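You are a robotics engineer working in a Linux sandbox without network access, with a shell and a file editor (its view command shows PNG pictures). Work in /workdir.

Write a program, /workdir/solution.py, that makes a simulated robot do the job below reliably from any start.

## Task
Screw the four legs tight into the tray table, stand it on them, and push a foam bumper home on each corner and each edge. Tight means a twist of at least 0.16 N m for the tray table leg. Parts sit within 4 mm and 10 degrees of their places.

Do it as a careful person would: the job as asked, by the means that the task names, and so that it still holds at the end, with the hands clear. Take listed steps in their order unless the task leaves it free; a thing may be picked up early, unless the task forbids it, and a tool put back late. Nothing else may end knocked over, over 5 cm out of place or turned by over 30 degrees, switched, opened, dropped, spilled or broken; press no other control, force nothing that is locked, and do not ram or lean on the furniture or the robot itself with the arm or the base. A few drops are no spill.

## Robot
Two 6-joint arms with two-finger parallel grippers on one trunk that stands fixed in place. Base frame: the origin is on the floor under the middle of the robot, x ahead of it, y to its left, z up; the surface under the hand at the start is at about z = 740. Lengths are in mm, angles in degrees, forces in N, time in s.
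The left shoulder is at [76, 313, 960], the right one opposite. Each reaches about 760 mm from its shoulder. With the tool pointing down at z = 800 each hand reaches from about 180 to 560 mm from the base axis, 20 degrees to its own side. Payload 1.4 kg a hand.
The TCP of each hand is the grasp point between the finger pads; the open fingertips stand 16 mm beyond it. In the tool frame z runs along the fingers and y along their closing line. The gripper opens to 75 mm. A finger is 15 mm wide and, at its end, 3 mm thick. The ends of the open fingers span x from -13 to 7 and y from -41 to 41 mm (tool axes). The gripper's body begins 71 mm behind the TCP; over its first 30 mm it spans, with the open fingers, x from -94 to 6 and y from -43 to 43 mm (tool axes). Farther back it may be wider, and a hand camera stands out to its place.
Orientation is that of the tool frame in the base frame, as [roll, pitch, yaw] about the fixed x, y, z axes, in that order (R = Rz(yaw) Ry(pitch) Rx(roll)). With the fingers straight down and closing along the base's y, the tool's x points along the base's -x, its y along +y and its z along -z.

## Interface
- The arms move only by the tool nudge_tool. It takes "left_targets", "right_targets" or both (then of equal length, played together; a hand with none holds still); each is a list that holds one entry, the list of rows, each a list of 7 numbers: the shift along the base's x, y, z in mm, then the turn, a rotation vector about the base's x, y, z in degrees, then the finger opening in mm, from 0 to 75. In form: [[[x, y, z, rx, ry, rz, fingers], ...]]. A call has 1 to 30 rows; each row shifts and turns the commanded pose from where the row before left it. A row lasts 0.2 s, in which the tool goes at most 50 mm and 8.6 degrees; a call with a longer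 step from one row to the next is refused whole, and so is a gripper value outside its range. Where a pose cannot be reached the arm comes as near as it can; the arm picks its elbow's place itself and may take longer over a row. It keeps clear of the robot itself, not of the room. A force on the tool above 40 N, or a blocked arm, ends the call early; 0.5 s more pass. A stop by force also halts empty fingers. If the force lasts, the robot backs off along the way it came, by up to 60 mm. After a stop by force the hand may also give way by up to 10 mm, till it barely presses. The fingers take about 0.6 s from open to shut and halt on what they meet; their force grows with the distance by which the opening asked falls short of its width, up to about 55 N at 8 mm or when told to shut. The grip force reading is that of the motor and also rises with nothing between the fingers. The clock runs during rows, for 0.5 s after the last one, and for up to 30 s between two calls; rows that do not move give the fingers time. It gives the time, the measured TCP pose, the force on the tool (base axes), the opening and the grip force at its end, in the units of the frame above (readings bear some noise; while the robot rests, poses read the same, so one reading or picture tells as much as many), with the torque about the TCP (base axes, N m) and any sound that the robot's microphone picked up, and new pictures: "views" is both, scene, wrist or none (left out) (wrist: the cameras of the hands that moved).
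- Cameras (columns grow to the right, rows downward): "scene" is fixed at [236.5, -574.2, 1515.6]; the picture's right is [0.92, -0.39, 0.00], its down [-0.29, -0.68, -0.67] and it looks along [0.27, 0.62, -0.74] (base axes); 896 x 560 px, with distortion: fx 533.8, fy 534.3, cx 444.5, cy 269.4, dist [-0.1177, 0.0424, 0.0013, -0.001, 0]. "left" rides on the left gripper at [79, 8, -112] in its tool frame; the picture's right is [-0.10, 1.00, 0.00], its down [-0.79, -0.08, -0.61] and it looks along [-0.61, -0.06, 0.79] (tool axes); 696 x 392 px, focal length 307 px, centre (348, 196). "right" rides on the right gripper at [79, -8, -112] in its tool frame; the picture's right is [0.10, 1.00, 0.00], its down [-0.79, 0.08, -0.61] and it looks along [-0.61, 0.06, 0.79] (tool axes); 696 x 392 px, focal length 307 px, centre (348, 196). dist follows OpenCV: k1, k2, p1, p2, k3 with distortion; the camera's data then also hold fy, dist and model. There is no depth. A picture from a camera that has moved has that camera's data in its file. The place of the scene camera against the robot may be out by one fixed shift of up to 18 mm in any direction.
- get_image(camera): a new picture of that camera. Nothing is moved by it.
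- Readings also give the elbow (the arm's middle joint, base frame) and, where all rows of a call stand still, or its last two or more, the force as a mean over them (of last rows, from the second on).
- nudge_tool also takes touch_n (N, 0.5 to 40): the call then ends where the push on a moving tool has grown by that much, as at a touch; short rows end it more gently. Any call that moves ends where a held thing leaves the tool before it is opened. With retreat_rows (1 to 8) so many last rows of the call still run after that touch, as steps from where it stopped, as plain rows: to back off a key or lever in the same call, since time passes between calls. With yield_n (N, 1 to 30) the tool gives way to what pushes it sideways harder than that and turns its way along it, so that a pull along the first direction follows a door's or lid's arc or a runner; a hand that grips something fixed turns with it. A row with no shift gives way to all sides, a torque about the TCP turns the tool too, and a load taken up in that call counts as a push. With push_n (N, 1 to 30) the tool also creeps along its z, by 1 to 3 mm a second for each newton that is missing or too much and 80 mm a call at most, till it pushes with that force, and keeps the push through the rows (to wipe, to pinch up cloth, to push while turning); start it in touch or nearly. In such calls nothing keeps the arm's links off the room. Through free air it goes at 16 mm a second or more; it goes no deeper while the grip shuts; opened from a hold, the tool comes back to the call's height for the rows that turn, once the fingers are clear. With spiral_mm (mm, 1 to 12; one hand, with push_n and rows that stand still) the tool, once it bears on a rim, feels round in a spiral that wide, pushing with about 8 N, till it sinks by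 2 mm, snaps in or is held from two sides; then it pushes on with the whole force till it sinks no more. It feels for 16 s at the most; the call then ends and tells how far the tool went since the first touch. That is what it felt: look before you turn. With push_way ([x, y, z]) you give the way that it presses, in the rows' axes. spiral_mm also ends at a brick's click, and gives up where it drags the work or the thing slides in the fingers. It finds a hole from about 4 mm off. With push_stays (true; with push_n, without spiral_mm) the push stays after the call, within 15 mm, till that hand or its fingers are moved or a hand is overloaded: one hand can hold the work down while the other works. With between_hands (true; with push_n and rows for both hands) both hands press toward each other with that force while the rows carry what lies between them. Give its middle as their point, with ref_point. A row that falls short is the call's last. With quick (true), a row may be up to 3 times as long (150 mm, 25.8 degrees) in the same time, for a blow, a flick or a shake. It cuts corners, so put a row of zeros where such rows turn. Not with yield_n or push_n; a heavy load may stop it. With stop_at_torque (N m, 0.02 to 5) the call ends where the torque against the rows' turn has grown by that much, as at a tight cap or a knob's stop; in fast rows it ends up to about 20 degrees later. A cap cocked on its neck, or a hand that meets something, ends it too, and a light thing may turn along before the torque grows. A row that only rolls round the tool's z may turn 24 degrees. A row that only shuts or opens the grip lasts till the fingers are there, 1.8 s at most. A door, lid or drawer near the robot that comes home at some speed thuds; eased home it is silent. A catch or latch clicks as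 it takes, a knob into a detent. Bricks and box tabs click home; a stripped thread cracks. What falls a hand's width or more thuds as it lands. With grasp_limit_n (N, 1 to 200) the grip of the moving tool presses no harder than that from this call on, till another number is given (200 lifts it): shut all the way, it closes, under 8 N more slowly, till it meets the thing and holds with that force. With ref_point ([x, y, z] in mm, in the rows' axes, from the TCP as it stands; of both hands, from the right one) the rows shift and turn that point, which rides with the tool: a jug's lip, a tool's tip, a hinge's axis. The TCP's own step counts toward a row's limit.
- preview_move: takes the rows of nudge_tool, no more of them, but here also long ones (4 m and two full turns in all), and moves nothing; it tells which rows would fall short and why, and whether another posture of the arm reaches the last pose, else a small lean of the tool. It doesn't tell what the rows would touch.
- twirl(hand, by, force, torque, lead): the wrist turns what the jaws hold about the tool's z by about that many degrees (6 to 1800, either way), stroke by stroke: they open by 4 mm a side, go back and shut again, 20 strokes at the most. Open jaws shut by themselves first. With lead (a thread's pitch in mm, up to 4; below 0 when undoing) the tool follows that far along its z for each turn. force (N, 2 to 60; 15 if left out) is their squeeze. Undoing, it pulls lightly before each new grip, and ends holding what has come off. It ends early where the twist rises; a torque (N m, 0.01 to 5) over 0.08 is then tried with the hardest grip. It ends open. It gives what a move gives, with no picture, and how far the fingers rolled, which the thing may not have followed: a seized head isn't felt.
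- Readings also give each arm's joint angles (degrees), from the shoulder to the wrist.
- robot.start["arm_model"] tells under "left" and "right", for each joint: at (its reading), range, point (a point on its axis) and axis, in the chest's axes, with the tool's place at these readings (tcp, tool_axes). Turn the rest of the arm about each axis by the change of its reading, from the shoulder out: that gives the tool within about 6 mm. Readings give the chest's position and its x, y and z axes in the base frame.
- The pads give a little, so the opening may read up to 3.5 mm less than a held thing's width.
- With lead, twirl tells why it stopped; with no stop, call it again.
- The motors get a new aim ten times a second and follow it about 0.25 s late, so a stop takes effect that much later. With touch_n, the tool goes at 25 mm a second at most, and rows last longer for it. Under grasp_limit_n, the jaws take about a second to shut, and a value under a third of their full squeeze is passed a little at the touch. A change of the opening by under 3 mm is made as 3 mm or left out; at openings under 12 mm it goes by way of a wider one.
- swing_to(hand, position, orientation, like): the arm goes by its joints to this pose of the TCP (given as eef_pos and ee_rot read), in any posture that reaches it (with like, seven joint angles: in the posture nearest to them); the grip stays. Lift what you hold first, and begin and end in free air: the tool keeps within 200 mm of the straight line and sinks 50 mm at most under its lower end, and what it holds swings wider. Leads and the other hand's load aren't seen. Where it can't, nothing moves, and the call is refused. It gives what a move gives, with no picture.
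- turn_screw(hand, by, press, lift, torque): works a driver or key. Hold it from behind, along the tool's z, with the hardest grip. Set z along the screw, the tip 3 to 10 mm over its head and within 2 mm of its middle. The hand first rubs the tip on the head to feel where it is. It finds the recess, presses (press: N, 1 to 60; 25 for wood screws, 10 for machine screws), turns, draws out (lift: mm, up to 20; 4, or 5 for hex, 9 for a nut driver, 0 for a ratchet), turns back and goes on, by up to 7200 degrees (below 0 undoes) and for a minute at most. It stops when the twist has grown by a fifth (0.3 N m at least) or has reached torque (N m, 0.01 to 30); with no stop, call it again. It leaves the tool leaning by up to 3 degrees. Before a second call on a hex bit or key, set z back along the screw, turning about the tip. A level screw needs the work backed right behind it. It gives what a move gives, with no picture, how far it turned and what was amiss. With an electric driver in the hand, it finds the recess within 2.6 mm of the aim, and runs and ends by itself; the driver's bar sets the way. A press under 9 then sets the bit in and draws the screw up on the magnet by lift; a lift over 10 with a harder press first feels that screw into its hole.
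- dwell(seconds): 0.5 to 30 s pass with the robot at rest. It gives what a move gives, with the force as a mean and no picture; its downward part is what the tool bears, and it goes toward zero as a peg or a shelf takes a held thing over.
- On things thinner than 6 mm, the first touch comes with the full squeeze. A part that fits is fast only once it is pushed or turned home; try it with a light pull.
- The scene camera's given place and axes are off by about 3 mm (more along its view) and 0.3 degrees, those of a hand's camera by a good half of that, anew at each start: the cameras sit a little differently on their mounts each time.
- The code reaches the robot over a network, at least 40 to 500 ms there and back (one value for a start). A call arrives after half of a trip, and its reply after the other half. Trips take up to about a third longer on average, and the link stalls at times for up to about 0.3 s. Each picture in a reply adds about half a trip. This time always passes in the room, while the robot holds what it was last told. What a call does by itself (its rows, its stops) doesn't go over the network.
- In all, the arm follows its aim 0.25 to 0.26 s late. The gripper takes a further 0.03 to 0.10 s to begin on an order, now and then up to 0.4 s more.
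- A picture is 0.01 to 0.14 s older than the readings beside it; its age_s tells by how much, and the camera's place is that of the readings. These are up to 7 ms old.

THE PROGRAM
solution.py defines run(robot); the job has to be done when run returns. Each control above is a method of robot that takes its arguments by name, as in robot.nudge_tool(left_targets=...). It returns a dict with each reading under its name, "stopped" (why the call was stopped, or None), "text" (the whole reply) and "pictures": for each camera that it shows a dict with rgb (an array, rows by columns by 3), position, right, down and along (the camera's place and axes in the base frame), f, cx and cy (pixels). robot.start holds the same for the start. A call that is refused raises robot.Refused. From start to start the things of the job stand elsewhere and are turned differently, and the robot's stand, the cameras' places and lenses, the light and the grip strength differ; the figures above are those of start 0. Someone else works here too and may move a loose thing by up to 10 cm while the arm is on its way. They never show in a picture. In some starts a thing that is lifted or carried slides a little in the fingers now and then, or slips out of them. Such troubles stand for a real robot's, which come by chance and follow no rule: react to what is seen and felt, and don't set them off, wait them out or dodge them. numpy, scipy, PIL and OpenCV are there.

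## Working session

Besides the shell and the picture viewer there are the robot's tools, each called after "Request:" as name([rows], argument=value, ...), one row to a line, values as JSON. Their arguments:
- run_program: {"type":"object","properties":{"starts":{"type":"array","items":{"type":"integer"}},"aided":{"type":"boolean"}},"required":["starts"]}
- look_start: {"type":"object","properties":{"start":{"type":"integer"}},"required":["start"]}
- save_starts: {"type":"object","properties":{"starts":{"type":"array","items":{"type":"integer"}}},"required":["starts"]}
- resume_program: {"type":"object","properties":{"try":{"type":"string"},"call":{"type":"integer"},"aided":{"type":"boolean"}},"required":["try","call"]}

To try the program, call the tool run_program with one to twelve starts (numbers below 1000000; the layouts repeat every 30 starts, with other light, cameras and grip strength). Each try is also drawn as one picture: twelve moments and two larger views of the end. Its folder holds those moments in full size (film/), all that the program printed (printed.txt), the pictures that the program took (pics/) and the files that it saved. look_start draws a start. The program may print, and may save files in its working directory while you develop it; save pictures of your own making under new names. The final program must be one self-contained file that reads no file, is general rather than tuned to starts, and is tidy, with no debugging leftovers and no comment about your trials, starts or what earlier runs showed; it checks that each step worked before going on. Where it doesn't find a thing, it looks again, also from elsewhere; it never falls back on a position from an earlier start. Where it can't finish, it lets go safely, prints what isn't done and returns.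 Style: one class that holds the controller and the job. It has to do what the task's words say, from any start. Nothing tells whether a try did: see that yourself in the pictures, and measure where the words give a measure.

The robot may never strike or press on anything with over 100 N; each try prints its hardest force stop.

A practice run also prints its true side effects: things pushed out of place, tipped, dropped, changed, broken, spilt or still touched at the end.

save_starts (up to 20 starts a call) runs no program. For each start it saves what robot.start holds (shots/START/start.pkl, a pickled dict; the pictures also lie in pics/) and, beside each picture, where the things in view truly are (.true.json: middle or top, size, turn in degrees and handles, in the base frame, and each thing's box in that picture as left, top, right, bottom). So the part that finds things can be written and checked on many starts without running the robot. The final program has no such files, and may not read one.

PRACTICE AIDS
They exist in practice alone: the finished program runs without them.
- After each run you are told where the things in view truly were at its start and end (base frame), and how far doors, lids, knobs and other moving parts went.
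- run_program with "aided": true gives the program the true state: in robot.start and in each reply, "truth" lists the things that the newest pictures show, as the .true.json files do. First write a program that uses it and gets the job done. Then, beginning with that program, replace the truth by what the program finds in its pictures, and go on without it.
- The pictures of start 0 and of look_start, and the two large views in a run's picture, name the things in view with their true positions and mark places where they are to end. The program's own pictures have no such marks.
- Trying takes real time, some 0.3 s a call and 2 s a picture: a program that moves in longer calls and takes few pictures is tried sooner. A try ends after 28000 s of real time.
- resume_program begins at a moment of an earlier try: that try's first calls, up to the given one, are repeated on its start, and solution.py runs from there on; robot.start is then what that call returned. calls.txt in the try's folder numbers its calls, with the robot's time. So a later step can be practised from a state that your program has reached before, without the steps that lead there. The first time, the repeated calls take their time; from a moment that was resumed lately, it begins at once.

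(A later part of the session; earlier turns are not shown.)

```bash
cd /workdir; cat src/f_handling.py; cat dev/harness.py
```

```text
    def in_sight(self, hand, cameras, points, opening):
        """Which points the hand's camera has in its picture, beside the fingers, from each of these poses."""
        mask = gripper_mask(hand, opening, self.arms[hand].size)
        mask[:12] = mask[:, :20] = mask[:, -20:] = True
        return sample(mask.astype(np.uint8), project(self.arms[hand], cameras, points), smooth=False, border=1) == 0

    def viewpoint(self, hand, points, ignore, away=170, facing=None, unlike=None):
        """Joint angles from which the hand's camera sees these points well, and their cost."""
        arm, middle, count = self.arms[hand], points.mean(0), 5000
        spots = middle + self.random.uniform((-260, -260, 30), (200, 260, 280), (count, 3))
        yaw, lean, side, roll = self.random.uniform((-25, -5, -30, -110), (25, 60, 30, 110), (count, 4)).T
        poses = shift(*spots.T) @ pointing_down(heading(spots - BASE[hand]) + yaw, lean, side) @ spin(2, roll)
        joints, costs = self.rate(hand, poses[:, None])
        joints, costs, cameras = (part[np.isfinite(costs)] for part in (joints[:, 0], costs, poses @ arm.lens))
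        shown = self.in_sight(hand, cameras, points, arm.opening)
        eyes = cameras[:, :3, 3]
        costs = costs / 4 + np.abs(length(eyes - middle) - away) / 60 + np.abs(joints - arm.joints).max(1) / 60
        if facing is not None:
            costs += 8 * np.maximum(0.72 - unit(eyes - middle) @ facing, 0)
        if unlike is not None:
            costs += 8 * np.maximum(unit(eyes - middle) @ unit(unlike - middle) - 0.75, 0)
        best = np.argsort(costs - 12 * shown.mean(1))[:80]
        if not len(best):
            return None, np.inf
        spheres = self.spheres_of([name for name in self.things if name not in ignore])
        sight = points - eyes[best, None]
        offsets = spheres[:, :3] - eyes[best, None]
        along = np.clip(unit(sight) @ np.swapaxes(offsets, 1, 2), 0, length(sight)[..., None] - 8)
        misses = length(offsets[:, None] - along[..., None] * unit(sight)[:, :, None]) - spheres[:, 3] + 3
        costs = costs[best] + 12 * (1 - (shown[best] & (misses.min(2) > 0)).mean(1))
        costs[self.arm_clearance(hand, joints[best], arm.opening, other=False) < 28] = np.inf
        return joints[best[np.argmin(costs)]], costs.min()

    def look_at(self, points, ignore, hands=HANDS, **wishes):
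        """Looks at some points with whichever free hand sees them best."""
        options = {hand: self.viewpoint(hand, points, ignore, **wishes)
                   for hand in hands if not self.arms[hand].held}
        hand = min(options, key=lambda hand: options[hand][1])
        if not np.isfinite(options[hand][1]):
            raise RuntimeError("no place to look from")
        self.travel(hand, options[hand][0], hold=2)
        return self.look(hand)

    def inspect(self, name, **wishes):
        """Looks at a thing; tells whether it is where it was believed to be."""
        points = carry(self.place(name), SHAPES[self.things[name].kind].probes[:14])
        return self.is_seen(name, self.look_at(points, [name] + self.riders(name), **wishes))

    def is_seen(self, name, support):
        return name in support and support[name].share > 0.62 and support[name].worst > 0.45

    def find(self, name):
        """Looks for a thing that isn't where it was: near its last place, then all over the desk."""
        last, views = self.place(name)[:3, 3] * [1, 1, 0] + BOARD_TOP * Z, self.views[-1:]
        self.put(name, shift(*last - 100 * Z), np.ones(6))
        self.things[name].lost = True
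        board = self.place("board")[:3, 3]
        spots = [last, last] + sorted((board + [x, y, 0] for x in (-80, 150) for y in (330, 0, -330)),
                                      key=lambda spot: length(spot - last))
        for spot in spots:
            eye = self.camera(views[-1].hand)[:3, 3] if views else None
            self.look_at(spot + block((-110, 0, 110), (-110, 0, 110), [15]), [name], away=300, unlike=eye)
            views.append(self.views[-1])
            if len(views) > 1 and self.search(name, views) and self.inspect(name):
                return
        self.things[name].lost = True
        raise RuntimeError(f"the {name} was not found")

    def confirm(self, name, **wishes):
        """Makes sure of where a thing is."""
        if self.things[name].lost or not self.inspect(name, **wishes) and not self.inspect(name):
            self.find(name)

    # ---------------------------------------------------------------------------------- handling

    def resting_places(self, name, rests, room):
        """Poses in which a thing could be put down on the board or the tray, with room round it."""
        kind, board = SHAPES[self.things[name].kind], self.place("board")
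        spots = carry(board, block(np.arange(-150, 151, 25), np.arange(-400, 401, 25), [50]))
        spots[:, 2] = self.ground(spots)
        poses = (shift(*spots.T)[:, None] @ rests).reshape(-1, 4, 4)
        spheres = placed_spheres(poses, kind.spheres[::2])
        rim = (spheres[:, :, None, :3] + 26 * block((-1, 1), (-1, 1), [0])).reshape(len(poses), -1, 3)
        is_level = np.abs(self.ground(rim * [1, 1, 0] + 999 * Z) - spots[:, 2:].repeat(len(rests), 0)) < 1
        studs = np.c_[carry(self.place("tray"), STUDS), np.full(4, 8)]
        gaps = np.minimum(self.clearance(spheres, [name, "tray"], floor=False), between(spheres, studs))
        return poses[is_level.all(1) & (gaps > room)]

    def off_the_ground(self, name, grasps, opening):
        """How far each grasp has to be drawn back for the hand to stay off the ground."""
        poses = self.place(name) @ grasps
        spheres = placed_spheres(poses, hand_spheres(opening))
        lowest = (spheres[..., 2] - spheres[..., 3] - self.ground(spheres[..., :3])).min(-1)
        return np.maximum(2.6 - lowest, 0) / np.maximum(-poses[:, 2, 2], 0.05)

    def plan_move(self, name, hands, grasps, costs, opening, targets, target_costs):
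        """The best hand, grasp and target for moving a thing, or None."""
        best, least = None, np.inf
        for hand in hands if len(targets) else ():
            variety = self.random.uniform(0, 8, len(grasps))
            picks = self.feasible(hand, (self.place(name) @ grasps)[:, None] @ WITHDRAWING, costs + variety,
                                  opening, [name], margin=1.5, enough=250) - variety
            fine = np.flatnonzero(np.isfinite(picks))
            if not len(fine):
                continue
            grasp, target = self.random.choice(fine, 30000), self.random.integers(len(targets), size=30000)
            poses = targets[target] @ grasps[grasp]
            poses = np.concatenate([poses[:, None] @ WITHDRAWING, shift(0, 0, 30) @ poses[:, None]], 1)
            totals = self.feasible(hand, poses, picks[grasp] + target_costs[target], opening, [name], 1.5)
            i = np.argmin(totals)
            if totals[i] < least:
                least = totals[i]
                best = SimpleNamespace(hand=hand, grasp=grasps[grasp[i]], target=targets[target[i]], cost=least)
        return best

    def reach(self, hand, name, grasp, opening, back=WITHDRAWING[1]):
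        """Brings the open fingers round a thing; the grasp is given in the thing's frame."""
        self.arms[hand].opening = opening
        before = self.place(name) @ grasp
        self.travel(hand, self.joints_for(hand, before @ back), hold=2)
        support = self.look(hand)
        if name in support and support[name].share < 0.45 and self.things[name].seat is None:
            self.things[name].lost = True
        if self.things[name].lost:
            raise RuntimeError(f"the {name} is not where it was")
        pose = self.place(name) @ grasp
        miss = difference(pose, before)
        if length(miss[:3]) > 9 or length(miss[3:]) > 10:
            raise RuntimeError(f"the {name} has moved")
        self.glide(hand, straight(pose @ back, pose, 4), 0.5)

    def clasp(self, hand, name, width, squeeze=200):
        """Shuts the fingers on a thing that is this wide."""
        give = 18 if name in BUMPERS else 5
        if not -give < self.grip(hand, 0, grasp_limit_n=squeeze) - width < 3:
            self.release(hand, width + 20)
            self.loosen(name, (6, 6, 1, 2, 2, 6))
            raise RuntimeError(f"the {hand} hand missed the {name}")
        self.arms[hand].held = name

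    def pick_up(self, hand, name, grasp, opening, width, squeeze=200):
        """Grips a thing and lifts it."""
        self.reach(hand, name, grasp, opening)
        self.clasp(hand, name, width, squeeze)
        self.attach(name, hand)
        self.loosen(name, (0.7, 3, 0.7, 4, 1, 4), self.place(hand))
        self.constrain(name, hand, self.place(hand), difference(np.eye(4), self.things[name].pose @ grasp),
                       [np.inf, 0.3, np.inf, 0.3, np.inf, 0.3])
        self.glide(hand, shift(0, 0, 35) @ self.place(hand), 0.5)

    def holding(self, hand, pose):
        """The pose of the tool that gives the thing in it this pose."""
        return pose @ inverse(self.things[self.arms[hand].held].pose)

    def check_hold(self, hand):
        """Looks at what the hand holds, which may have slid in the fingers."""
        name = self.arms[hand].held
        self.loosen(name, (0.5, 0.1, 0.5, 0.1, 0.7, 0.1), self.place(hand))
        self.look(hand)
        if self.arms[hand].width < 3:
            raise RuntimeError(f"the {name} slipped out of the fingers")

    def set_down(self, hand, target, opening):
        """Puts down what the hand holds."""
        name = self.arms[hand].held
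        self.travel(hand, self.joints_for(hand, self.holding(hand, shift(0, 0, 25) @ target)), hold=2)
        if name in LEGS:
            self.check_hold(hand)
        self.glide(hand, self.holding(hand, shift(0, 0, np.array([12, 5, 0, -2.5])) @ target), 0.3)
        self.attach(name, None)
        self.loosen(name, (1.5, 1.5, 2, 3, 3, 3))
        self.release(hand, opening)
        if abs(target[2, 2]) > 0.99:
            self.stands_upright(name)
        else:
            self.touches_ground(name)

    def release(self, hand, opening, back=WITHDRAWING[1]):
        """Opens the fingers and draws them back."""
        self.arms[hand].held = None
        self.glide(hand, self.place(hand) @ back, 0.7, hold=0, fingers=(opening, None))



# ---- development harness
import pickle as _pickle, time as _time, traceback as _tb, signal as _signal, base64 as _b64, zlib as _zlib
np.set_printoptions(precision=1, suppress=True, linewidth=200)
_LOG = open('log.txt', 'w')
def L(*a):
    print(f'[{_REC.n} {_REC.t:.0f}]', *a, file=_LOG, flush=True)
class _Rec:
    def __init__(s, robot, n=0):
        s.r = robot; s.n = n; s.t = 0; s.Refused = robot.Refused; s.start = robot.start; s.calls = []; s.truth = None; s.t0 = _time.time()
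    def __getattr__(s, name):
        def call(**k):
            if s.n > MAX_CALLS or _time.time() - s.t0 > MAX_WALL: raise SystemExit('too long')
            try: d = getattr(s.r, name)(**k)
            except s.Refused as e:
                L('REFUSED', name, e); raise
            s.n += 1; s.t = d.get('time', s.t)
            if d.get('pictures'): s.truth = d.get('truth')
            e = {a: b for a, b in d.items() if a != 'pictures'}; e['n'] = s.n; e['call'] = (name, k)
            e['pictures'] = {c: {a: b for a, b in p.items() if a != 'rgb'} for c, p in d.get('pictures', {}).items()}
            s.calls.append(e)
            if d.get('stopped'): L('STOPPED', d['stopped'])
            for line in d.get('text', '').split('\n'):
                if any(w in line.lower() for w in ('sound', 'heard', 'click', 'thud', 'crack')): L('SOUND', line)
            return d
        return call
def _state(a):
    return dict(cov=a.cov, arms={h: dict(vars(x)) for h, x in a.arms.items()}, things={n: dict(vars(x)) for n, x in a.things.items()},
                extra={k: v for k, v in vars(a).items() if k not in ('cov', 'arms', 'things', 'robot', 'views', 'reply', 'trace', 'marks')})
def _load(a, st):
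    a.cov = st['cov']; a.arms = {h: SimpleNamespace(**x) for h, x in st['arms'].items()}
    a.things = {n: SimpleNamespace(**x) for n, x in st['things'].items()}; a.done = set(); a.pushes, a.firmness, a.snaps = dict.fromkeys(BUMPERS, 0), dict.fromkeys(BUMPERS, 0), 0; vars(a).update(st['extra'])
def _short(n): return n[0] + n[1] + n[-1]
_NAMES = {'tray': 'tray table top', 'leg': 'tray table leg', 'corner bumper': 'corner bumper', 'long bumper': 'long edge bumper', 'short bumper': 'short edge bumper'}
def _centre(kind, M):
    return carry(M, np.array([{'tray': (0, 0, 8), 'leg': (0, 0, 0), 'corner bumper': (12.9, 12.9, 0)}.get(kind, (0, 4, 0))], float))[0]
class Dev(Assembler):
    def __init__(s, robot):
        super().__init__(robot); s.trace = []; s.marks = {}
    def errs(s, names=None):
        out = {}
        if not _REC.truth: return out
        for n in names or s.things:
            k = s.things[n].kind; T = [t for t in _REC.truth if t['name'] == _NAMES.get(k)]
            if T:
                B = [t for t in _REC.truth if 'board' in t['name']]; c = _centre(k, s.place(n))
                if B: b = s.place('board'); c = carry(inverse(b), c[None])[0] + [*B[0]['centre'][:2], 746]
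                t = min(T, key=lambda t: length(c - t['centre'])); out[_short(n)] = (c - t['centre'], t['yaw'], t['tilt'])
        return out
    def watch_rim(s, *a):
        s.quiet = True
        try: return super().watch_rim(*a)
        finally: s.quiet = False
    def absorb(s, view):
        H = s.place(view.hand); sup = super().absorb(view); d = difference(s.place(view.hand), H)
        if not getattr(s, 'quiet', 0): L('  look', view.hand, 'innov', round(length(d[:3]), 1), round(length(d[3:]), 2), ' '.join(f'{_short(n)}:{x.pixels:.0f}/{x.share:.2f}/{x.worst:.2f}' + '!' * s.things[n].lost for n, x in sup.items() if x.pixels > 30 and (x.worst < .6 or s.things[n].parent in HANDS)),
          *[f'{k}{e}' for k, e in s.errs([n for n in sup if s.things[n].parent in HANDS] or ['board']).items()])
        st = _state(s); st.pop('cov'); s.trace.append((_REC.n, view.hand, _pickle.dumps(st)))
        return sup
    def search(s, name, views, *a, **k):
        r = super().search(name, views, *a, **k)
        L('  search', name, r, *([s.place(name)[:3, 3], s.place(name)[:3, 2].round(1), heading(s.place(name)[:3, 0]).round(0)] if r else [])); return r
    def note(s, name, score, ev, sup):
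        L('    cand', name, round(float(score), 2), round(ev), s.place(name)[:3, 3], s.place(name)[:3, 2], s.place(name)[:3, 1], ' '.join(f'{x.pixels:.0f}/{x.share:.2f}' for x in sup))
    def settle(s, hand, *a, **k):
        n = _REC.n; r = super().settle(hand, *a, **k); L('  settle', hand, round(r, 2), 'calls', _REC.n - n); return r
    def grip(s, hand, opening, **k):
        r = super().grip(hand, opening, **k); L('  grip', hand, round(opening, 1), '->', r, s.reply[hand + '_finger_force']); return r
    def plan_move(s, name, *a, **k):
        r = super().plan_move(name, *a, **k)
        L('  plan', name, *([r.hand, round(r.cost, 1), 'slant', round(np.arccos(-r.grasp[2, 2]) / RAD), 'at', r.grasp[:3, 3], 'to', r.target[:3, 3], r.target[:3, 2]] if r else [None])); return r
    def twist_felt(s, hand):
        r = super().twist_felt(hand); L('  twist', r, 'lag', s.arms[hand].lag, s.truth_near(s.place(hand)[:3, 3])); return r
    def bore(s, name, index):
        r = super().bore(name, index); L('  bore', r, s.truth_near(s.place(name)[:3, 3])); return r
    def truth_near(s, p, word='leg'):
        T = [t for t in getattr(s, 'reply', {}).get('truth') or [] if isinstance(t, dict) and word in t['name']]
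        return min([(t['centre'], t['yaw'], t['tilt']) for t in T], key=lambda t: length(p - t[0])) if T else ''
    def true_lying(s, name, index):
        kind = s.things[name].kind; b = s.truth_near(s.place(name)[:3, 3], _NAMES[kind]); t = s.truth_near(s.place(name)[:3, 3], 'top')
        if not b or not t: return b
        T = s.place('tray'); T = shift(*t[0][:2], 884) @ spin(2, heading(T[:3, 0]) + wrapped(t[1] - heading(T[:3, 0]), 180)) @ spin(0, 180); S = T @ SEATS[kind][index]
        yaw = wrapped(b[1] - heading(S[:3, 0]) - 45 * (kind == 'corner bumper'), 90 if kind == 'corner bumper' else 180)
        return 'true', carry(inverse(S), np.array([b[0]]))[0] - _centre(kind, spin(2, yaw)), round(yaw), b[2], t[0][:2], t[1]
    def mark(s, tag):
        L('MARK', tag); s.marks[_REC.n] = _pickle.dumps(_state(s))
    def show(s, tag, hand):
        d = s.reply; arm = s.arms[hand]
        L(tag, hand, 'p', s.place(hand)[:3, 3], 'q', arm.joints, 'lag', arm.lag, 'F', d[hand + '_ft_force'], d[hand + '_ft_torque'], 'w', arm.width)
def _traced(name):
    def method(s, *a, **k):
        s.mark(name + ' ' + ' '.join(str(x) for x in a if isinstance(x, (str, int)))); t = _time.process_time()
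        try: return getattr(Assembler, name)(s, *a, **k)
        except RuntimeError as e:
            L('FAILED', name, e); raise
    setattr(Dev, name, method)
for _n in ('find','stand_up','set_on_stud','screw_in','tighten','shift_tray','drag','pick_up','set_down','turn_over','tip_onto_edge','tip_onto_feet','rake','fit_bumper','push_home','spin_table','recover'):
    if hasattr(Assembler, _n): _traced(_n)
MAX_CALLS, MAX_WALL, RESUME = 4000, 3600, None
def run(robot):
    global _REC
    def stop(*a): raise SystemExit('watchdog')
    try: _signal.signal(_signal.SIGVTALRM, stop); _signal.setitimer(_signal.ITIMER_VIRTUAL, 2400, 5)
    except Exception: pass
    _REC = _Rec(robot, RESUME[0] if RESUME else 0)
    if RESUME:
        a = Dev.__new__(Dev); a.robot = _REC; a.views = []; a.trace = []; a.marks = {}; _load(a, _pickle.loads(_zlib.decompress(_b64.b64decode(RESUME[1]))))
    else: a = Dev(_REC)
    try: main(a)
    except BaseException:
        L(_tb.format_exc()); print(_tb.format_exc()[-700:])
    a.mark('end')
    _pickle.dump(dict(calls=_REC.calls, trace=a.trace, marks=a.marks, start={k: v for k, v in robot.start.items()}), open('trace.pkl', 'wb'))
    print('calls', _REC.n, 'time', _REC.t, 'cpu', round(_time.process_time()), 'wall', round(_time.time() - _REC.t0))
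def _pf(s, names, index):
    r = Assembler.plan_fitting(s, names, index); seat = s.seat_frame(s.things[names[0]].kind, index)
    L('  fitting', index, seat[:2, 3], *([r.name, r.hand, round(r.cost, 1), 'at', r.entry.grasp[:3, 3], r.entry.grasp[:3, 2], 'q', s.joints_for(r.hand, seat @ r.entry.poses[-1] @ r.entry.grasp).round(), 'hold', (s.place('tray') @ r.hold)[:3, 3].round()] if r else [None])); return r
Dev.plan_fitting = _pf
def _pp(s, name, index, pose, *a, **k):
    r = Assembler.plan_push(s, name, index, pose, *a, **k)
    if not k or not r: L('  pushing', name, index, *([r.hand, round(r.cost, 1), 'at', r.touch[:3, 3], r.touch[:3, 2], 'slant', round(r.slant, 2), 'q', s.joints_for(r.hand, s.seat_frame(s.things[name].kind, index) @ r.touch).round(), 'hold', (s.place('tray') @ r.hold)[:3, 3].round()] if r else [None]))
    return r
Dev.plan_push = _pp
```

```bash
cd /workdir; cat src/g_legs.py
```

```text
    # -------------------------------------------------------------------------------------- legs

    def leg_grasps(self, name):
        """Grasps across a leg from all sides but below, in its frame, with their costs."""
        turns = spin(2, self.random.uniform(0, 360, 8000)) @ spin(1, self.random.uniform(0, 360, 8000))
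        poses = self.place(name) @ turns
        turns = turns[(poses[:, 2, 2] < -0.3) & (np.abs(poses[:, 2, 1]) < 0.7)].repeat(8, 0)
        along = self.random.uniform(-52, 52, len(turns))
        grasps = shift(0, 0, along) @ turns
        depth = self.off_the_ground(name, grasps, GRASP_OPENING)
        behind = (LEG_HALF + along * np.sign(turns[:, 2, 2])) * np.abs(turns[:, 2, 2]) - depth
        costs = depth / 8 + 4 * (self.place(name) @ turns)[:, 2, 1] ** 2 + (along / 52) ** 4
        keep = (depth < 12) & (behind < 50)
        return (grasps @ shift(0, 0, -depth))[keep], costs[keep]

    def top_grasp(self, hand, name):
        """The best grasp from above on the foot of a standing leg, or None."""
        grasps = shift(0, 0, LEG_HALF - TOP_GRIP) @ pointing_down(np.arange(0, 360, 7.5))
        costs = self.feasible(hand, (self.place(name) @ grasps)[:, None] @ WITHDRAWING, 0, LEG_OPENING, [name])
        return grasps[np.argmin(costs)] if np.isfinite(costs.min()) else None

    def stand_up(self, name, hand):
        """Stands a leg on its bored end near this hand, or lays it so that this can be done next."""
        grasps, costs = self.leg_grasps(name)
        turns = spin(2, np.arange(0, 360, 15))
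        spots = self.resting_places(name, shift(0, 0, [LEG_HALF]), 28)
        distance = length((spots[:, :3, 3] - BASE[hand])[:, :2])
        spots, distance = (part[(distance > 260) & (distance < 480)] for part in (spots, distance))
        plan = self.plan_move(name, HANDS, grasps, costs + 3 * grasps[:, 2, 2] + 3, GRASP_OPENING,
                              (spots[:, None] @ turns).reshape(-1, 4, 4),
                              np.repeat(np.maximum(distance - 430, 0) / 30, len(turns)))
        if plan is None or plan.cost > 9:
            lying = self.resting_places(name, turns @ shift(0, 0, 15) @ spin(1, 90.9), 14)
            outward = (lying[:, :3, 3] - BASE["left"]) * [1, 1, 0]
            wishes = 3 * (1 + (unit(outward) * lying[:, :3, 2]).sum(1)) + np.abs(length(outward) - 430) / 60
            rolled = (lying[:, None] @ turns).reshape(-1, 4, 4)
            plan = self.plan_move(name, HANDS, grasps, costs, GRASP_OPENING, rolled,
                                  wishes.repeat(len(turns))) or plan
        if plan is None:
            return False
        self.pick_up(plan.hand, name, plan.grasp, GRASP_OPENING, 30)
        self.set_down(plan.hand, plan.target, GRASP_OPENING)
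        return True

    def stud(self, index):
        return carry(self.place("tray"), STUDS)[index]

    def over_stud(self, hand, index, height, rolls):
        """Tool poses that point down at a stud from this height, at these rolls about it."""
        stud = self.stud(index)
        return shift(*stud + height * Z) @ pointing_down(heading(stud - BASE[hand]) + rolls)

    def bore(self, name, index):
        """Where the bored end of a leg is, as seen from the foot of a stud."""
        return (self.place(name) @ shift(0, 0, -LEG_HALF))[:3, 3] - self.stud(index)

    def set_on_stud(self, hand, name, index):
        """Takes a standing leg by its foot and taps it down on a stud till it slips over."""
        def lowered_to(height):
            poses = self.holding(hand, shift(*self.stud(index)) @ shift(0, 0, LEG_HALF + np.asarray(height)))
            turn = heading(self.stud(index) - BASE[hand]) + 70 - heading(-poses[..., :3, 0])
            return shift(*self.stud(index)) @ spin(2, turn) @ shift(*-self.stud(index)) @ poses

        self.pick_up(hand, name, self.top_grasp(hand, name), LEG_OPENING, 29)
        self.travel(hand, self.joints_for(hand, lowered_to(34)), hold=2)
        rings = [(0, 4), (1.4, 6), (2.7, 10)]
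        for rings in (rings[:2], rings):
            self.check_hold(hand)
            correction, way = np.zeros(3), lowered_to([36, 36, 27, 18, 8.5])
            for spot in (radius * spin(2, 360 * i / count)[:3, 0] for radius, count in rings for i in range(count)):
                path = self.joints_for(hand, shift(*spot + correction) @ way)
                path[:, 4:], path[:2, 0] = self.arms[hand].aim[4:], path[:2, 0] + [-1.2, -0.6]
                self.drive({hand: path}, 0.22, 1, {hand: 0})
                miss = self.bore(name, index)
                if miss[2] < 12.5:
                    self.glide(hand, shift(0, 0, 1 - miss[2]) @ self.place(hand), 0.2, 1)
                    if self.bore(name, index)[2] < 10:
                        self.seat(name, index, shift(*STUDS[index] + (LEG_HALF + 5) * Z))
                        self.things[name].turned = 0
                        return
                correction[:2] += 0.8 * np.clip(spot - miss, -6, 6)[:2]
            self.glide(hand, lowered_to(28), 0.3)
        raise RuntimeError(f"the {name} didn't find its stud")

    def seat(self, name, index, pose, spread=(0.3, 0.3, 1.5, 0.3, 0.3, 0.3)):
        """From now on a part has this pose on the tray."""
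        self.put(name, self.place("tray") @ pose, np.zeros(6))
        thing = self.things[name]
        thing.pose, thing.parent, thing.seat = pose, "tray", index
        self.loosen(name, spread)

    def twist_felt(self, hand):
        return self.reply[hand + "_ft_torque"][2]

    def screw_in(self, hand, name):
        """Turns a leg down its stud, the last of it in small steps, till it bears well over the twist asked."""
        leg = self.things[name]

        def turning(first, last, height=-1.5):
            return self.over_stud(hand, leg.seat, 2 * LEG_HALF - TOP_GRIP + 2 + height,
                                  np.linspace(first, last, int(abs(last - first) / 8) + 2)[1:])

        rolls = np.arange(110, -111, -5.0)
        rolls = rolls[slack(self.joints_for(hand, self.over_stud(hand, leg.seat, 110, rolls))) > 2]
        if len(rolls) < 18:
            raise RuntimeError(f"the {name} is out of reach")
        self.park(OTHER[hand])
        roll = wrapped(heading(-self.place(hand)[:3, 0]) - heading(self.stud(leg.seat) - BASE[hand]))
        self.clasp(hand, name, 29, 28)
        twist = 0
        for step in range(90):
            if roll - rolls[-1] < 12:
                self.glide(hand, turning(roll, rolls[0], 1), 2.2, 1, fingers=(LEG_OPENING, 0))
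                roll = rolls[0]
                if abs(self.arms[hand].width - 28) > 4:
                    self.things[name].lost = leg.turned < 300
                    raise RuntimeError(f"the {hand} hand lost the {name}")
            turn = min(max(THREAD - 35 - leg.turned, 5 if twist > 0.12 else 11), roll - rolls[-1])
            leg = self.things[name]
            leg.turned, roll = leg.turned + turn, roll - turn
            self.exert({hand: (turning(roll + turn, roll), np.zeros(3))}, 2 if turn > 12 else 0.7)
            twist = self.twist_felt(hand)
            if twist > 0.33 and turn < 12:
                self.seat(name, leg.seat, shift(*STUDS[leg.seat] + (LEG_HALF + 0.3) * Z))
                self.done.add(name)
                break
            if twist > 0.2 and turn >= 12:
                leg.turned = max(leg.turned, THREAD)
        self.release(hand, LEG_OPENING)
        self.loosen("tray", (3, 3, 0, 0, 0, 1.5))

    def reachable_studs(self, motion=np.eye(4)):
        """For each stud its nearer hand, and how far beyond that hand's reach it lies."""
        studs = carry(motion @ self.place("tray"), STUDS)
        distances = np.array([length((studs - BASE[hand])[..., :2]) for hand in HANDS])
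        return distances.argmin(0), np.maximum(distances.min(0) - 462, 0)

    def next_leg_step(self):
        """Does whatever brings the legs nearer to being tight on their studs."""
        nearer, beyond = self.reachable_studs()
        for name in LEGS:
            index = self.things[name].seat
            if index is not None and name not in self.done:
                hand = HANDS[nearer[index]]
                self.reach(hand, name, self.top_grasp(hand, name), LEG_OPENING)
                return self.screw_in(hand, name)
        taken = [self.things[name].seat for name in LEGS]
        loose = [name for name in LEGS if self.things[name].seat is None]
        studs = sorted((index for index in range(4) if index not in taken and beyond[index] == 0),
                       key=lambda index: (-nearer[index], -self.stud(index)[0]))
        if not studs:
            return self.shift_tray()
        for index in studs:
            hand = HANDS[nearer[index]]
            for name in loose:
                if self.place(name)[2, 2] > 0.97 and self.top_grasp(hand, name) is not None:
                    self.set_on_stud(hand, name, index)
                    return self.screw_in(hand, name)
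        slab = placed_spheres(self.place("tray"), SHAPES["tray"].spheres)
        loose.sort(key=lambda name: self.place(name)[0, 3] / 3 + between(self.spheres_of([name]), slab))
        for name in loose:
            self.confirm(name)
            if self.stand_up(name, HANDS[nearer[studs[0]]]):
                return None
        raise RuntimeError("no loose leg is within reach")

    # ------------------------------------------------------------------------ moving the whole tray

    def table_parts(self):
        return ["tray"] + self.riders("tray")

    def plan_both_hands(self, parts, ways, costs, motions, opening):
        """The best ways, one for each hand, on which the hands hold two parts of the table and keep apart."""
        options = []
        for hand, name in zip(HANDS, parts):
            others = [part for part in self.table_parts() if part != name or name == "tray"]
            totals = self.feasible(hand, ways[hand], costs[hand], opening, [name], 3, carried=(others, motions))
            best = np.argsort(totals)[:min(24, np.isfinite(totals).sum())]
            if not len(best):
                return None
            spheres = self.spheres_at(hand, self.joints_for(hand, ways[hand][best]), opening)
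            options.append((best, totals[best], spheres[..., 2 * len(FINGER_SPHERES):, :]))
        (left, left_costs, left_spheres), (right, right_costs, right_spheres) = options
        gaps = between(left_spheres[:, None], right_spheres[None]).min(-1)
        totals = np.where(gaps > 12, left_costs[:, None] + right_costs + 40 / np.maximum(gaps, 1), np.inf)
        i, j = np.unravel_index(np.argmin(totals), totals.shape)
        if not np.isfinite(totals[i, j]):
            return None
        return SimpleNamespace(parts=parts, motions=motions, opening=opening, cost=totals[i, j],
                               ways={"left": ways["left"][left[i]], "right": ways["right"][right[j]]})

    def take_table(self, plan, width, squeeze):
        """Each hand grips its part; the first two poses of its way lead in to the grasp."""
        grasps = {hand: inverse(self.place(name)) @ plan.ways[hand][1] for hand, name in zip(HANDS, plan.parts)}
        for hand, name in zip(HANDS, plan.parts):
            self.reach(hand, name, grasps[hand], plan.opening, inverse(plan.ways[hand][1]) @ plan.ways[hand][0])
            self.clasp(hand, name, width, squeeze)

    def shift_tray(self):
        """Slides the tray by two of its legs to where the free studs are in reach and it lies across."""
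        tray, board = self.place("tray"), self.place("board")
        taken = [self.things[name].seat for name in LEGS]
        skew = wrapped(90 - heading(tray[:3, 0]), 180)
        turns = np.r_[skew * np.array([0, 0.33, 0.67, 1]), skew - 180 * np.sign(skew)]
        x, y, turn = grid(np.arange(max(board[0, 3] - 130, 330), 440, 15), board[1, 3] + np.arange(-120, 121, 15), turns)
        share = np.linspace(0, 1, 7)
        motions = (shift(np.outer(x - tray[0, 3], share), np.outer(y - tray[1, 3], share), 0) @ shift(*tray[:3, 3])
                   @ spin(2, np.outer(turn, share)) @ shift(*-tray[:3, 3]))
        free = [index for index in range(4) if index not in taken]
        beyond = self.reachable_studs(shift(8, 0, 0) @ motions[:, -1])[1][:, free]
        rim = np.concatenate([block(np.linspace(-153, 153, 14), (-103, 103), [6]),
                              block((-153, 153), np.linspace(-103, 103, 10), [6])])
        rim = placed_spheres(motions[:, 1:] @ tray, np.c_[rim, np.full(len(rim), 12)])
        gaps = self.gap_from([name for name in self.things if name not in self.table_parts()], rim).min(-1)
        costs = ((beyond > 0).sum(1) * 3 + beyond.sum(1) / 20 + np.abs(wrapped(turn - skew, 180)) / 8
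                 + np.maximum(12 - gaps, 0) / 4 + length(np.c_[x - tray[0, 3], y - tray[1, 3]]) / 100)
        mounted = [name for name in LEGS if name in self.done]
        pairs = sorted(((a, b) for a in mounted for b in mounted if a != b),
                       key=lambda pair: self.place(pair[1])[1, 3] - self.place(pair[0])[1, 3])[:3]
        order = np.argsort(costs)
        for goal in np.r_[order[:4], order[4:200:10]]:
            steps = np.concatenate([motions[goal, :1], motions[goal], motions[goal, -1:]])
            for legs in pairs:
                ways, leanings = {}, {}
                for hand, name in zip(HANDS, legs):
                    yaw, lean = grid(np.arange(0, 360, 15), np.arange(-30, 51, 10))
                    grasps = self.place(name) @ shift(0, 0, LEG_HALF - TOP_GRIP) @ pointing_down(yaw, lean)
                    ways[hand], leanings[hand] = steps @ grasps[:, None], np.abs(lean) / 25
                    ways[hand][:, [0, -1]] = ways[hand][:, [0, -1]] @ WITHDRAWING[1]
                plan = self.plan_both_hands(legs, ways, leanings, steps, LEG_OPENING)
                if plan:
                    return self.drag(plan)
        raise RuntimeError("the tray can't be slid into reach")

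    def drag(self, plan):
        """Slides the tray along by two legs, pulling as hard as its friction asks."""
        self.take_table(plan, 29, 10)
        motions = plan.motions[1:-1]
        tray, starts = self.place("tray"), np.array([self.place(hand)[:3, 3] for hand in HANDS])
        corners = carry(motions @ tray, block((-120, 120), (-85, 85), [0]))
        rubbing = unit(np.diff(corners, axis=0)) * TRAY_FRICTION / 4
        grips = carry(motions[1:], starts)
        span, middle = grips[:, 0] - grips[:, 1], grips.mean(1, keepdims=True)
        couple = np.cross(np.cross(corners[1:] - middle, rubbing).sum(1) * Z, span) / length(span)[:, None] ** 2
        self.exert({hand: (motions[1:] @ self.place(hand), rubbing.sum(1) / 2 + SIDE[hand] * couple)
                    for hand in HANDS}, 0.3, 2)
        self.relax(*HANDS)
        ends = np.array([self.place(hand)[:3, 3] for hand in HANDS])
        turn = spin(2, heading(ends[0] - ends[1]) - heading(starts[0] - starts[1]))
        self.things["tray"].pose = shift(*ends.mean(0)[:2], 0) @ turn @ shift(*-starts.mean(0)[:2], 0) @ tray
        self.loosen("tray", (5, 5, 0, 0, 0, 2.5))
        for hand in HANDS:
            self.release(hand, LEG_OPENING + 10)
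        self.confirm("tray")
```

```bash
cd /workdir; cat src/h_turn.py; cat dev/sim.py dev/simx.py dev/mock.py dev/lib.py
```

```text
    # ---------------------------------------------------------------------- turning the table over

    def across(self):
        """The tray's pose, turned by half a turn if need be so that its x axis points to the left."""
        return self.place("tray") @ spin(2, 0 if self.place("tray")[1, 0] > 0 else 180)

    def holders(self):
        return [hand for hand in HANDS if self.arms[hand].held]

    def carry_table(self, motions, shares):
        """The hands that hold the table take it through these motions, bearing these shares of its weight."""
        hands = self.holders()
        weights = np.multiply.outer(shares, Z) * TABLE_WEIGHT / len(hands)
        middle = np.mean([self.place(hand)[:3, 3] for hand in hands], 0)
        levers = motions[:, :3, :3] @ (carry(self.place("tray"), TABLE_CENTRE)[0] - middle)
        self.exert({hand: (motions @ self.place(hand), weights, np.cross(levers, weights) / 1000)
                    for hand in hands}, 0.4, 2, at_once=True)
        for hand in hands:
            self.show("carry", hand)
            L("   miss", self.arms[hand].aim - self.arms[hand].joints, self.arms[hand].load, self.truth_near(middle, "top"))

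    def watch_table(self, spread, frame=None):
        """Looks at the table, which is being held and may have moved by this much."""
        self.loosen("tray", spread, frame)
        if min(self.arms[hand].width for hand in self.holders()) < 4:
            raise RuntimeError("the table slipped out of the fingers")
        supports = [self.absorb(view) for view in self.pictures(*self.holders())]
        L("   table", self.place("tray")[:3, 3], np.arccos(self.place("tray")[2, 2]) / RAD, self.errs(["tray"]), self.lowest("tray"))
        return any(self.is_seen("tray", support) for support in supports)

    def plan_tipping(self):
        """The hands lift the table by its far legs and turn with it, then let the legs pivot in the pads."""
        table, board = self.across(), self.place("board")
        outward, best = -table[:3, 1], None
        legs = [max(LEGS, key=lambda name: self.place(name)[:3, 3] @ (outward + SIDE[hand] * table[:3, 0]))
                for hand in HANDS]
        for rigid, spare in zip(*grid((65, 55), (10, 35, 60))):
            angles = np.r_[0, np.linspace(0, rigid, 6), np.linspace(rigid, ON_EDGE, 6), ON_EDGE]
            poses = rolling(table, -angles)
            feet = carry(inverse(board) @ poses[-1], block((-117, 117), [81], [137]))[:, 0].min()
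            slide = (spare - BOARD_HALF[0] - feet) * np.minimum(angles / rigid, 1)
            lifts = np.r_[0, 0, 8, 16, 16, 16, 16, np.zeros(7)]
            motions = shift(*np.outer(outward, slide) + np.outer(Z, lifts)) @ poses @ inverse(table)
            first, last = grid(np.arange(-20, 41, 5), np.arange(0, 61, 5))
            leans = first[:, None] + np.minimum(angles, rigid)
            leans += (last - leans[:, -1])[:, None] * np.maximum(angles - rigid, 0) / (ON_EDGE - rigid)
            ways = {}
            for hand, name in zip(HANDS, legs):
                hinges = (motions @ self.place(name) @ shift(0, 0, LEG_HALF - 45))[:, :3, 3]
                ways[hand] = shift(*hinges.T) @ pointing_down(heading(outward), leans)
                ways[hand][:, [0, -1]] = ways[hand][:, [0, -1]] @ WITHDRAWING[1]
            costs = (first - last + 60) / 60 + (65 - rigid) / 20 + 8 / spare
            plan = self.plan_both_hands(legs, ways, dict.fromkeys(HANDS, costs), motions, LEG_OPENING)
            if plan and (best is None or plan.cost < best.cost):
                best = plan
        return best

    def tilt(self):
        return np.arccos(np.clip(self.place("tray")[2, 2], -1, 1)) / RAD

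    def tip_onto_edge(self, plan):
        """Tips the table toward the robot till it rests on a long edge and two feet."""
        self.take_table(plan, 29, 200)
        self.attach("tray", "left")
        self.carry_table(plan.motions[1:7], [0.5, 1, 1, 1, 1, 1])
        self.watch_table((3, 1, 3, 1, 4, 1), self.place("left"))
        self.carry_table(shift(0, 0, [-3 - self.lowest("tray")[1]]), [0])
        self.attach("tray", None)
        self.send({hand: self.finger_row(hand, 0) for hand in HANDS}, grasp_limit_n=16)
        for share in (0.45, 0.65, 1, 1):
            self.touches_ground("tray")
            table, tilt = self.across(), self.tilt()
            shares = np.linspace(0, share, 5)[1:]
            poses = rolling(table, -shares * (ON_EDGE - tilt))
            along, edge = table[:3, 0], carry(table, TABLE_SECTION)[3]
            weight = np.cross(carry(poses, TABLE_CENTRE)[:, 0] - edge, Z) @ along * TABLE_WEIGHT / 2
            moves = {}
            for hand in HANDS:
                now = self.place(hand)
                hinges = carry(poses @ inverse(table), now[None, :3, 3])[:, 0]
                turn = difference(plan.ways[hand][-2], now)[3:] @ along * np.r_[0, 0, 0, along]
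                radial = np.cross(np.cross(along, hinges - edge), along)
                forces = (np.cross(along, radial) * ((weight - PIVOT_FRICTION) / length(radial) ** 2)[:, None]
                          - 2 * unit(radial))
                tools = np.array([moved(shift(*hinge - now[:3, 3]) @ now, turn * part)
                                  for hinge, part in zip(hinges, shares)])
                moves[hand] = tools, forces, along * PIVOT_FRICTION / 1000
            self.exert(moves, 0.3, 2)
            for hand in HANDS:
                self.show("tip", hand)
                L("   miss", difference(moves[hand][0][-1], self.place(hand)), self.truth_near(edge, "top"))
            self.things["tray"].pose = poses[-1] @ inverse(table) @ self.place("tray")
            is_seen = self.watch_table((2, 4, 2, 4, 0.5, 1), poses[-1] @ shift(0, 115, 0))
            if is_seen and self.tilt() > ON_EDGE - 3:
                break
        self.relax(*HANDS)
        for hand in HANDS:
            self.release(hand, LEG_OPENING + 10)
        self.loosen("tray", (3, 3, 0, 0, 0, 1))
        self.confirm("tray")

    def plan_standing(self):
        """One hand pinches the slab's top edge, carries the table to its place and rolls it onto its feet."""
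        table, board = self.across(), self.place("board")
        table = table @ spin(2, 0 if table[2, 1] < 0 else 180)
        angles = np.r_[np.full(4, self.tilt()), 115, 125, 135, 145, 152, 160, 180, 180]
        shares, lifts = np.r_[0, 0, 0, 0.25, 0.5, 0.75, 0.95, np.ones(5)], np.r_[0, 0, 40, 45, 45, 35, 15, np.zeros(5)]
        poses = shift(0, 0, lifts) @ rolling(table, self.tilt() - angles)
        spot, angle, roll = grid((-25, 0, 25), np.arange(-50, 51, 10), (90, -90))
        pinches = shift(spot, 14 - TRAY_HALF[1], 0) @ spin(2, angle - 90) @ spin(1, -90) @ spin(2, roll)
        x, y, turn = grid(board[0, 3] + np.arange(-75, 76, 25), board[1, 3] + np.arange(-90, 91, 30),
                          np.arange(-90, 91, 15))
        wishes = np.hypot(x - 400, y) / 100 + np.abs(turn) / 90
        parts, best = self.table_parts(), None
        spheres = self.spheres_of(parts)[::2]
        for count, i in enumerate(np.argsort(wishes)):
            if best and wishes[i] + 2 > best.cost:
                break
            turned = poses.copy()
            turned[:, :3, :3] = (spin(2, turn[i] * shares) @ poses)[:, :3, :3]
            path = carry(spin(2, turn[i]), poses[:, :3, 3] - poses[-1, :3, 3])[:, :2] + [x[i], y[i]]
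            turned[:, :2, 3] = poses[0, :2, 3] + np.outer(shares, path[7] - poses[0, :2, 3])
            turned[7:, :2, 3] = path[7:]
            motions = turned @ inverse(table)
            feet = carry(inverse(board) @ turned[-1], STUDS)[:, :2]
            if ((np.abs(feet) > BOARD_HALF - 25).any()
                    or self.clearance(placed_spheres(motions[2:], spheres), parts, floor=False).min() < 8):
                continue
            ways = motions @ (table @ pinches)[:, None]
            ways[:, -2:, :3, :3] = ways[:, -3:-2, :3, :3]
            ways[:, [0, -1]] = ways[:, [0, -1]] @ WITHDRAWING[1]
            for hand in HANDS:
                costs = self.feasible(hand, ways, wishes[i] + np.abs(spot) / 25 + (angle / 50) ** 2,
                                      GRASP_OPENING, parts, 3, 10, (parts, motions))
                if costs.min() < (best.cost if best else np.inf):
                    best = SimpleNamespace(hand=hand, way=ways[np.argmin(costs)], poses=motions @ self.place("tray"),
                                           cost=costs.min())
        return best

    def tip_onto_feet(self, plan):
        hand = plan.hand
        self.reach(hand, "tray", inverse(plan.poses[0]) @ plan.way[1], GRASP_OPENING)
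        self.clasp(hand, "tray", 12)
        self.attach("tray", hand)
        self.watch_table((2, 0.5, 2, 1, 2, 1), self.place(hand))
        self.carry_table(plan.poses[1:10] @ inverse(self.place("tray")), [0.5, 1, 1, 1, 1, 0.9, 0.4, 0.2, 0.25])
        self.watch_table((2, 0.5, 2, 1, 2, 1), self.place(hand))
        self.attach("tray", None)
        self.touches_ground("tray")
        table = self.place("tray")
        table = table @ spin(2, 0 if table[2, 1] < 0 else 180)
        motions = rolling(table, (self.tilt() - 180) * np.linspace(0.25, 1, 4)) @ inverse(table)
        tools = np.tile(self.place(hand), (4, 1, 1))
        tools[:, :3, 3] = (motions @ tools)[:, :3, 3] + np.outer([1, 0.6, 0.2, 0], 8 * Z)
        self.exert({hand: (tools, np.outer([1, 1, 1, 0], 3 * Z))}, 0.3, 2, fingers=(38, None))
        self.things["tray"].pose = motions[-1] @ self.place("tray")
        self.loosen("tray", (5, 5, 3, 2, 2, 3))
        self.stands_upright("tray")
        self.release(hand, GRASP_OPENING + 5)
        self.confirm("tray")
"""sim.py MAIN state...   (state: start number of /tmp/sv, or run:call) kinematic dry run without pictures"""
exec(open('/workdir/dev/lib.py').read())
VERB='-v' in sys.argv
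import collections
class Fake:
    class Refused(Exception): pass
    def __init__(s,a): s.a=a
    def __getattr__(s,name):
        def call(**k):
            _REC.n+=1;_REC.t+=.6;d=collections.defaultdict(lambda:[0,0,0]);d['stopped']=None;d['text']=''
            if _REC.n>3000: raise SystemExit('too many calls')
            for h in HANDS:
                arm=s.a.arms[h];d[h+'_joint angles']=to_readings(h,arm.aim);d[h+'_grip_width']=max(arm.opening,s.a.fake_width.get(h,0) if arm.opening<1 else 0)
                for r in k.get(h+'_targets',[[]])[0]: assert max(length(np.array(r[:3]))/50,length(np.array(r[3:6]))/8.6)<=(3 if k.get('quick') else 1),r
            _REC.t+=.2*max(len(k.get(h+'_targets',[[]])[0]) for h in HANDS)
            return d
        return call
class Sim(Dev):
    def look(s,hand):
        s.pics+=1;_REC.n+=1;_REC.t+=1.1
        return {n:SimpleNamespace(pixels=300,share=1,worst=1) for n in s.things}
    def pictures(s,*hands):
        s.pics+=len(hands);_REC.n+=1;_REC.t+=1.1;return list(hands)
    def absorb(s,view): return {n:SimpleNamespace(pixels=300,share=1,worst=1) for n in s.things}
    def survey(s): pass
    def clasp(s,hand,name,width,*a,**k):
        s.fake_width[hand]=width-1;return super().clasp(hand,name,width,*a,**k)
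    def learn_friction(s,*a): pass
def sim_state(x):
    a=Sim.__new__(Sim);a.views=[];a.trace=[];a.marks={}
    if ':' in x: r,n=x.split(':');_load(a,pickle.loads(run_of(r)['marks'][int(n)]))
    else: _load(a,pickle.load(open(f'/workdir/dev/sv/sv{x}.pkl','rb')))
    a.robot=Fake(a);a.pics=0;a.fake_width={h:x.width for h,x in a.arms.items() if x.held}
    for arm in a.arms.values(): arm.size=(392,696);arm.focal=307;arm.centre=np.array([347.5,195.5])
    return a
_REC=SimpleNamespace(n=0,t=0,truth=None)
if os.path.exists('/workdir/dev/simx.py'): exec(open('/workdir/dev/simx.py').read())
if __name__=='__main__' and sys.argv[0].endswith('sim.py'):
    exec(open(f'/workdir/dev/{sys.argv[1]}.py').read())
    for x in [x for x in sys.argv[2:] if x!='-v']:
        a=sim_state(x);_REC.n=_REC.t=0;t=time.time()
        try: main(a)
        except BaseException: print(_tb.format_exc()[-900:])
        print('==',x,'calls',_REC.n,'pics',a.pics,'t',round(_REC.t),'cpu',round(time.time()-t),flush=True)
def _tw(s,hand): return 0.4*(s.things[s.arms[hand].held].turned>1440)
Sim.twist_felt=_tw
def _wr(s,hand,name,guesses):
    t=s.things[name];up=s.upright(name)
    if len(guesses)!=3: s.seat(name,t.seat,SEATS[t.kind][t.seat]@up)
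    s.look(hand);return True
Sim.watch_rim=_wr
def _ex(s,moves,*a,**k):
    if k.get('may_stop'): s.snaps+=1
    return Dev.exert(s,moves,*a,**k)
Sim.exert=_ex
import sys,pickle,json,numpy as np,time,os,signal
sys.path.insert(0,'/workdir/dev')
from plib import fk,ik,canon,uncanon,mat,rpy,Rot
class Mock:
    class Refused(Exception): pass
    def __init__(s,n):
        s.start=pickle.load(open(f'/workdir/shots/{n}/start.pkl','rb'));th={}
        for c in('scene','left','right'):
            for t in json.load(open(f'/workdir/shots/{n}/pics/000_{c}.true.json'))['things']: th[t['name'],tuple(t['centre'])]=t
        s.start['truth']=list(th.values());s.d=dict(s.start);s.n=0
        s.P={h:(np.array(s.d[h+'_eef_pos']),mat(s.d[h+'_ee_rot'])) for h in('left','right')}
    def rep(s,pics=False):
        s.n+=1;d=dict(s.d);d['time']=s.n
        for h,(p,R) in s.P.items():
            q=ik(h,p,R);d[h+'_eef_pos']=list(p);d[h+'_ee_rot']=list(rpy(R));d[h+'_mean force']=[0,0,0]
            if q is not None: d[h+'_joint angles']=uncanon(h,q)
        if not pics: d['pictures']={}
        return d
    def nudge_tool(s,views=None,**k):
        for h in('left','right'):
            for r in k.get(h+'_targets',[[]])[0]:
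                assert np.linalg.norm(r[:3])<=50 and np.linalg.norm(r[3:6])<=8.6 and 0<=r[6]<=75,r
                p,R=s.P[h];s.P[h]=(p+r[:3],Rot.from_rotvec(r[3:6],degrees=True).as_matrix()@R);s.d[h+'_grip_width']=r[6]
            assert len(k.get(h+'_targets',[[]])[0])<=30
        return s.rep(views)
    def swing_to(s,hand,position,orientation,like=None): s.P[hand]=(np.array(position),mat(orientation));return s.rep()
    def get_image(s,camera): return dict(stopped=None,text='',truth=s.start['truth'],pictures={camera:s.start['pictures'][camera]})
    def __getattr__(s,n): return lambda **k:s.rep()
if __name__=='__main__':
    os.makedirs('/tmp/mock',exist_ok=True);os.chdir('/tmp/mock');g={'__name__':'sol'};exec(open('/workdir/solution.py').read(),g)
    for n in sys.argv[1:]: m=Mock(int(n));t=time.time();g['run'](m);print('MOCK DONE calls',m.n,'cpu',time.time()-t)
import sys,pickle,json,time,glob,os
os.chdir('/tmp')
src=''.join(open(f).read() for f in sorted(glob.glob('/workdir/src/[a-y]_*.py')))+open('/workdir/dev/harness.py').read()
exec(src)
os.chdir('/workdir')
def L(*a): 
    if VERB: print(*a)
VERB=False
def run_of(r): return pickle.load(open(f'/workdir/runs/{r}/trace.pkl','rb'))
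def with_pics(r,d):
    files=sorted(glob.glob(f'/workdir/runs/{r}/pics/*_*.png'),key=lambda f:int(os.path.basename(f).split('_')[0]))
    byhand={h:[f for f in files if f.endswith(h+'.png') and not os.path.basename(f).startswith('000')] for h in HANDS+('scene',)}
    for c in d['calls'][::-1]:
        for h,p in c['pictures'].items():
            if byhand[h]: p['file']=byhand[h].pop()
    return d
def rgb_of(p): return cv2.imread(p['file'])[...,::-1].copy()
class Replay:
    class Refused(Exception): pass
    def __init__(s,r):
        s.d=with_pics(r,run_of(r));s.start=s.d['start'];s.i=0
    def __getattr__(s,name):
        def call(**k):
            c=dict(s.d['calls'][s.i]);s.i+=1
            assert c['call'][0]==name
            c['pictures']={h:dict(p,rgb=rgb_of(p)) for h,p in c['pictures'].items()}
            return c
        return call
def state_at(d,n,pick=None):
    a=Dev.__new__(Dev);a.views=[];a.trace=[];a.marks={};_load(a,pickle.loads(d['marks'][n]));return a
def all_truth(d,upto=10**9):
    T={}
    for c in [d['start']]+[c for c in d['calls'] if c['n']<=upto]:
        for t in c.get('truth') or []: T[t['name'],tuple(np.round(np.array(t['centre'])/8))]=t
    return list(T.values())
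def compare(a,T):
    B=[t for t in T if 'board' in t['name']][0];b=a.place('board');Bt=shift(*B['centre'][:2],746)@spin(2,wrapped(B['yaw']+90,180));out=[]
    for n in PARTS+['leaflet']:
        if n not in a.things or a.things[n].lost: out.append(f'{_short(n)}:MISSING');continue
        k=a.things[n].kind;M=Bt@inverse(b)@a.place(n);c=_centre(k,M)
        if k=='leaflet': c=M[:3,3]+[0,0,133]
        TT=[t for t in T if t['name']==_NAMES.get(k,'tray table leaflet')]
        if not TT: continue
        t=min(TT,key=lambda t:length(c-t['centre']));e=c-t['centre']
        if k=='leg':
            tilt=np.degrees(np.arccos(M[2,2]));ang=wrapped(heading(M[:3,2])-t['yaw']+90) if 10<t['tilt']<170 else 0
            out.append(f"{_short(n)}:{e[0]:.0f},{e[1]:.0f},{e[2]:.0f}/{tilt-t['tilt']:.0f}")
        elif k in('long bumper','short bumper'):
            if length(e)>2.5 or M[1,1]<.99: out.append(f"{_short(n)}:{e.round(0)} slot {M[:3,1].round(1)}")
        elif length(e)>(2.5 if k!='leaflet' else 12): out.append(f"{_short(n)}:{e.round(0)}")
    return ' '.join(out)+f" board {(b[:2,3]-Bt[:2,3]).round(0)}"
def overlay(a,view,rgb,sc=2):
    im=cv2.resize(np.clip(rgb[...,::-1]*1.2,0,255).astype(np.uint8),None,fx=sc,fy=sc,interpolation=cv2.INTER_CUBIC)
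    cam=a.camera(view.hand)
    for name,(P,n,col,sp,by) in a.outlines(view,[k for k,t in a.things.items() if not t.lost]).items():
        px=project(view,cam,carry(a.drawn(name),P));d,f=find_edges(view,px,n,col,by,np.full(len(P),2.6))
        for u,ok in zip(px,f&(np.abs(d)<1.6)): cv2.circle(im,(int((u[0]+.5)*sc),int((u[1]+.5)*sc)),1,(0,255,0) if ok else (0,0,255),-1)
    return im
```

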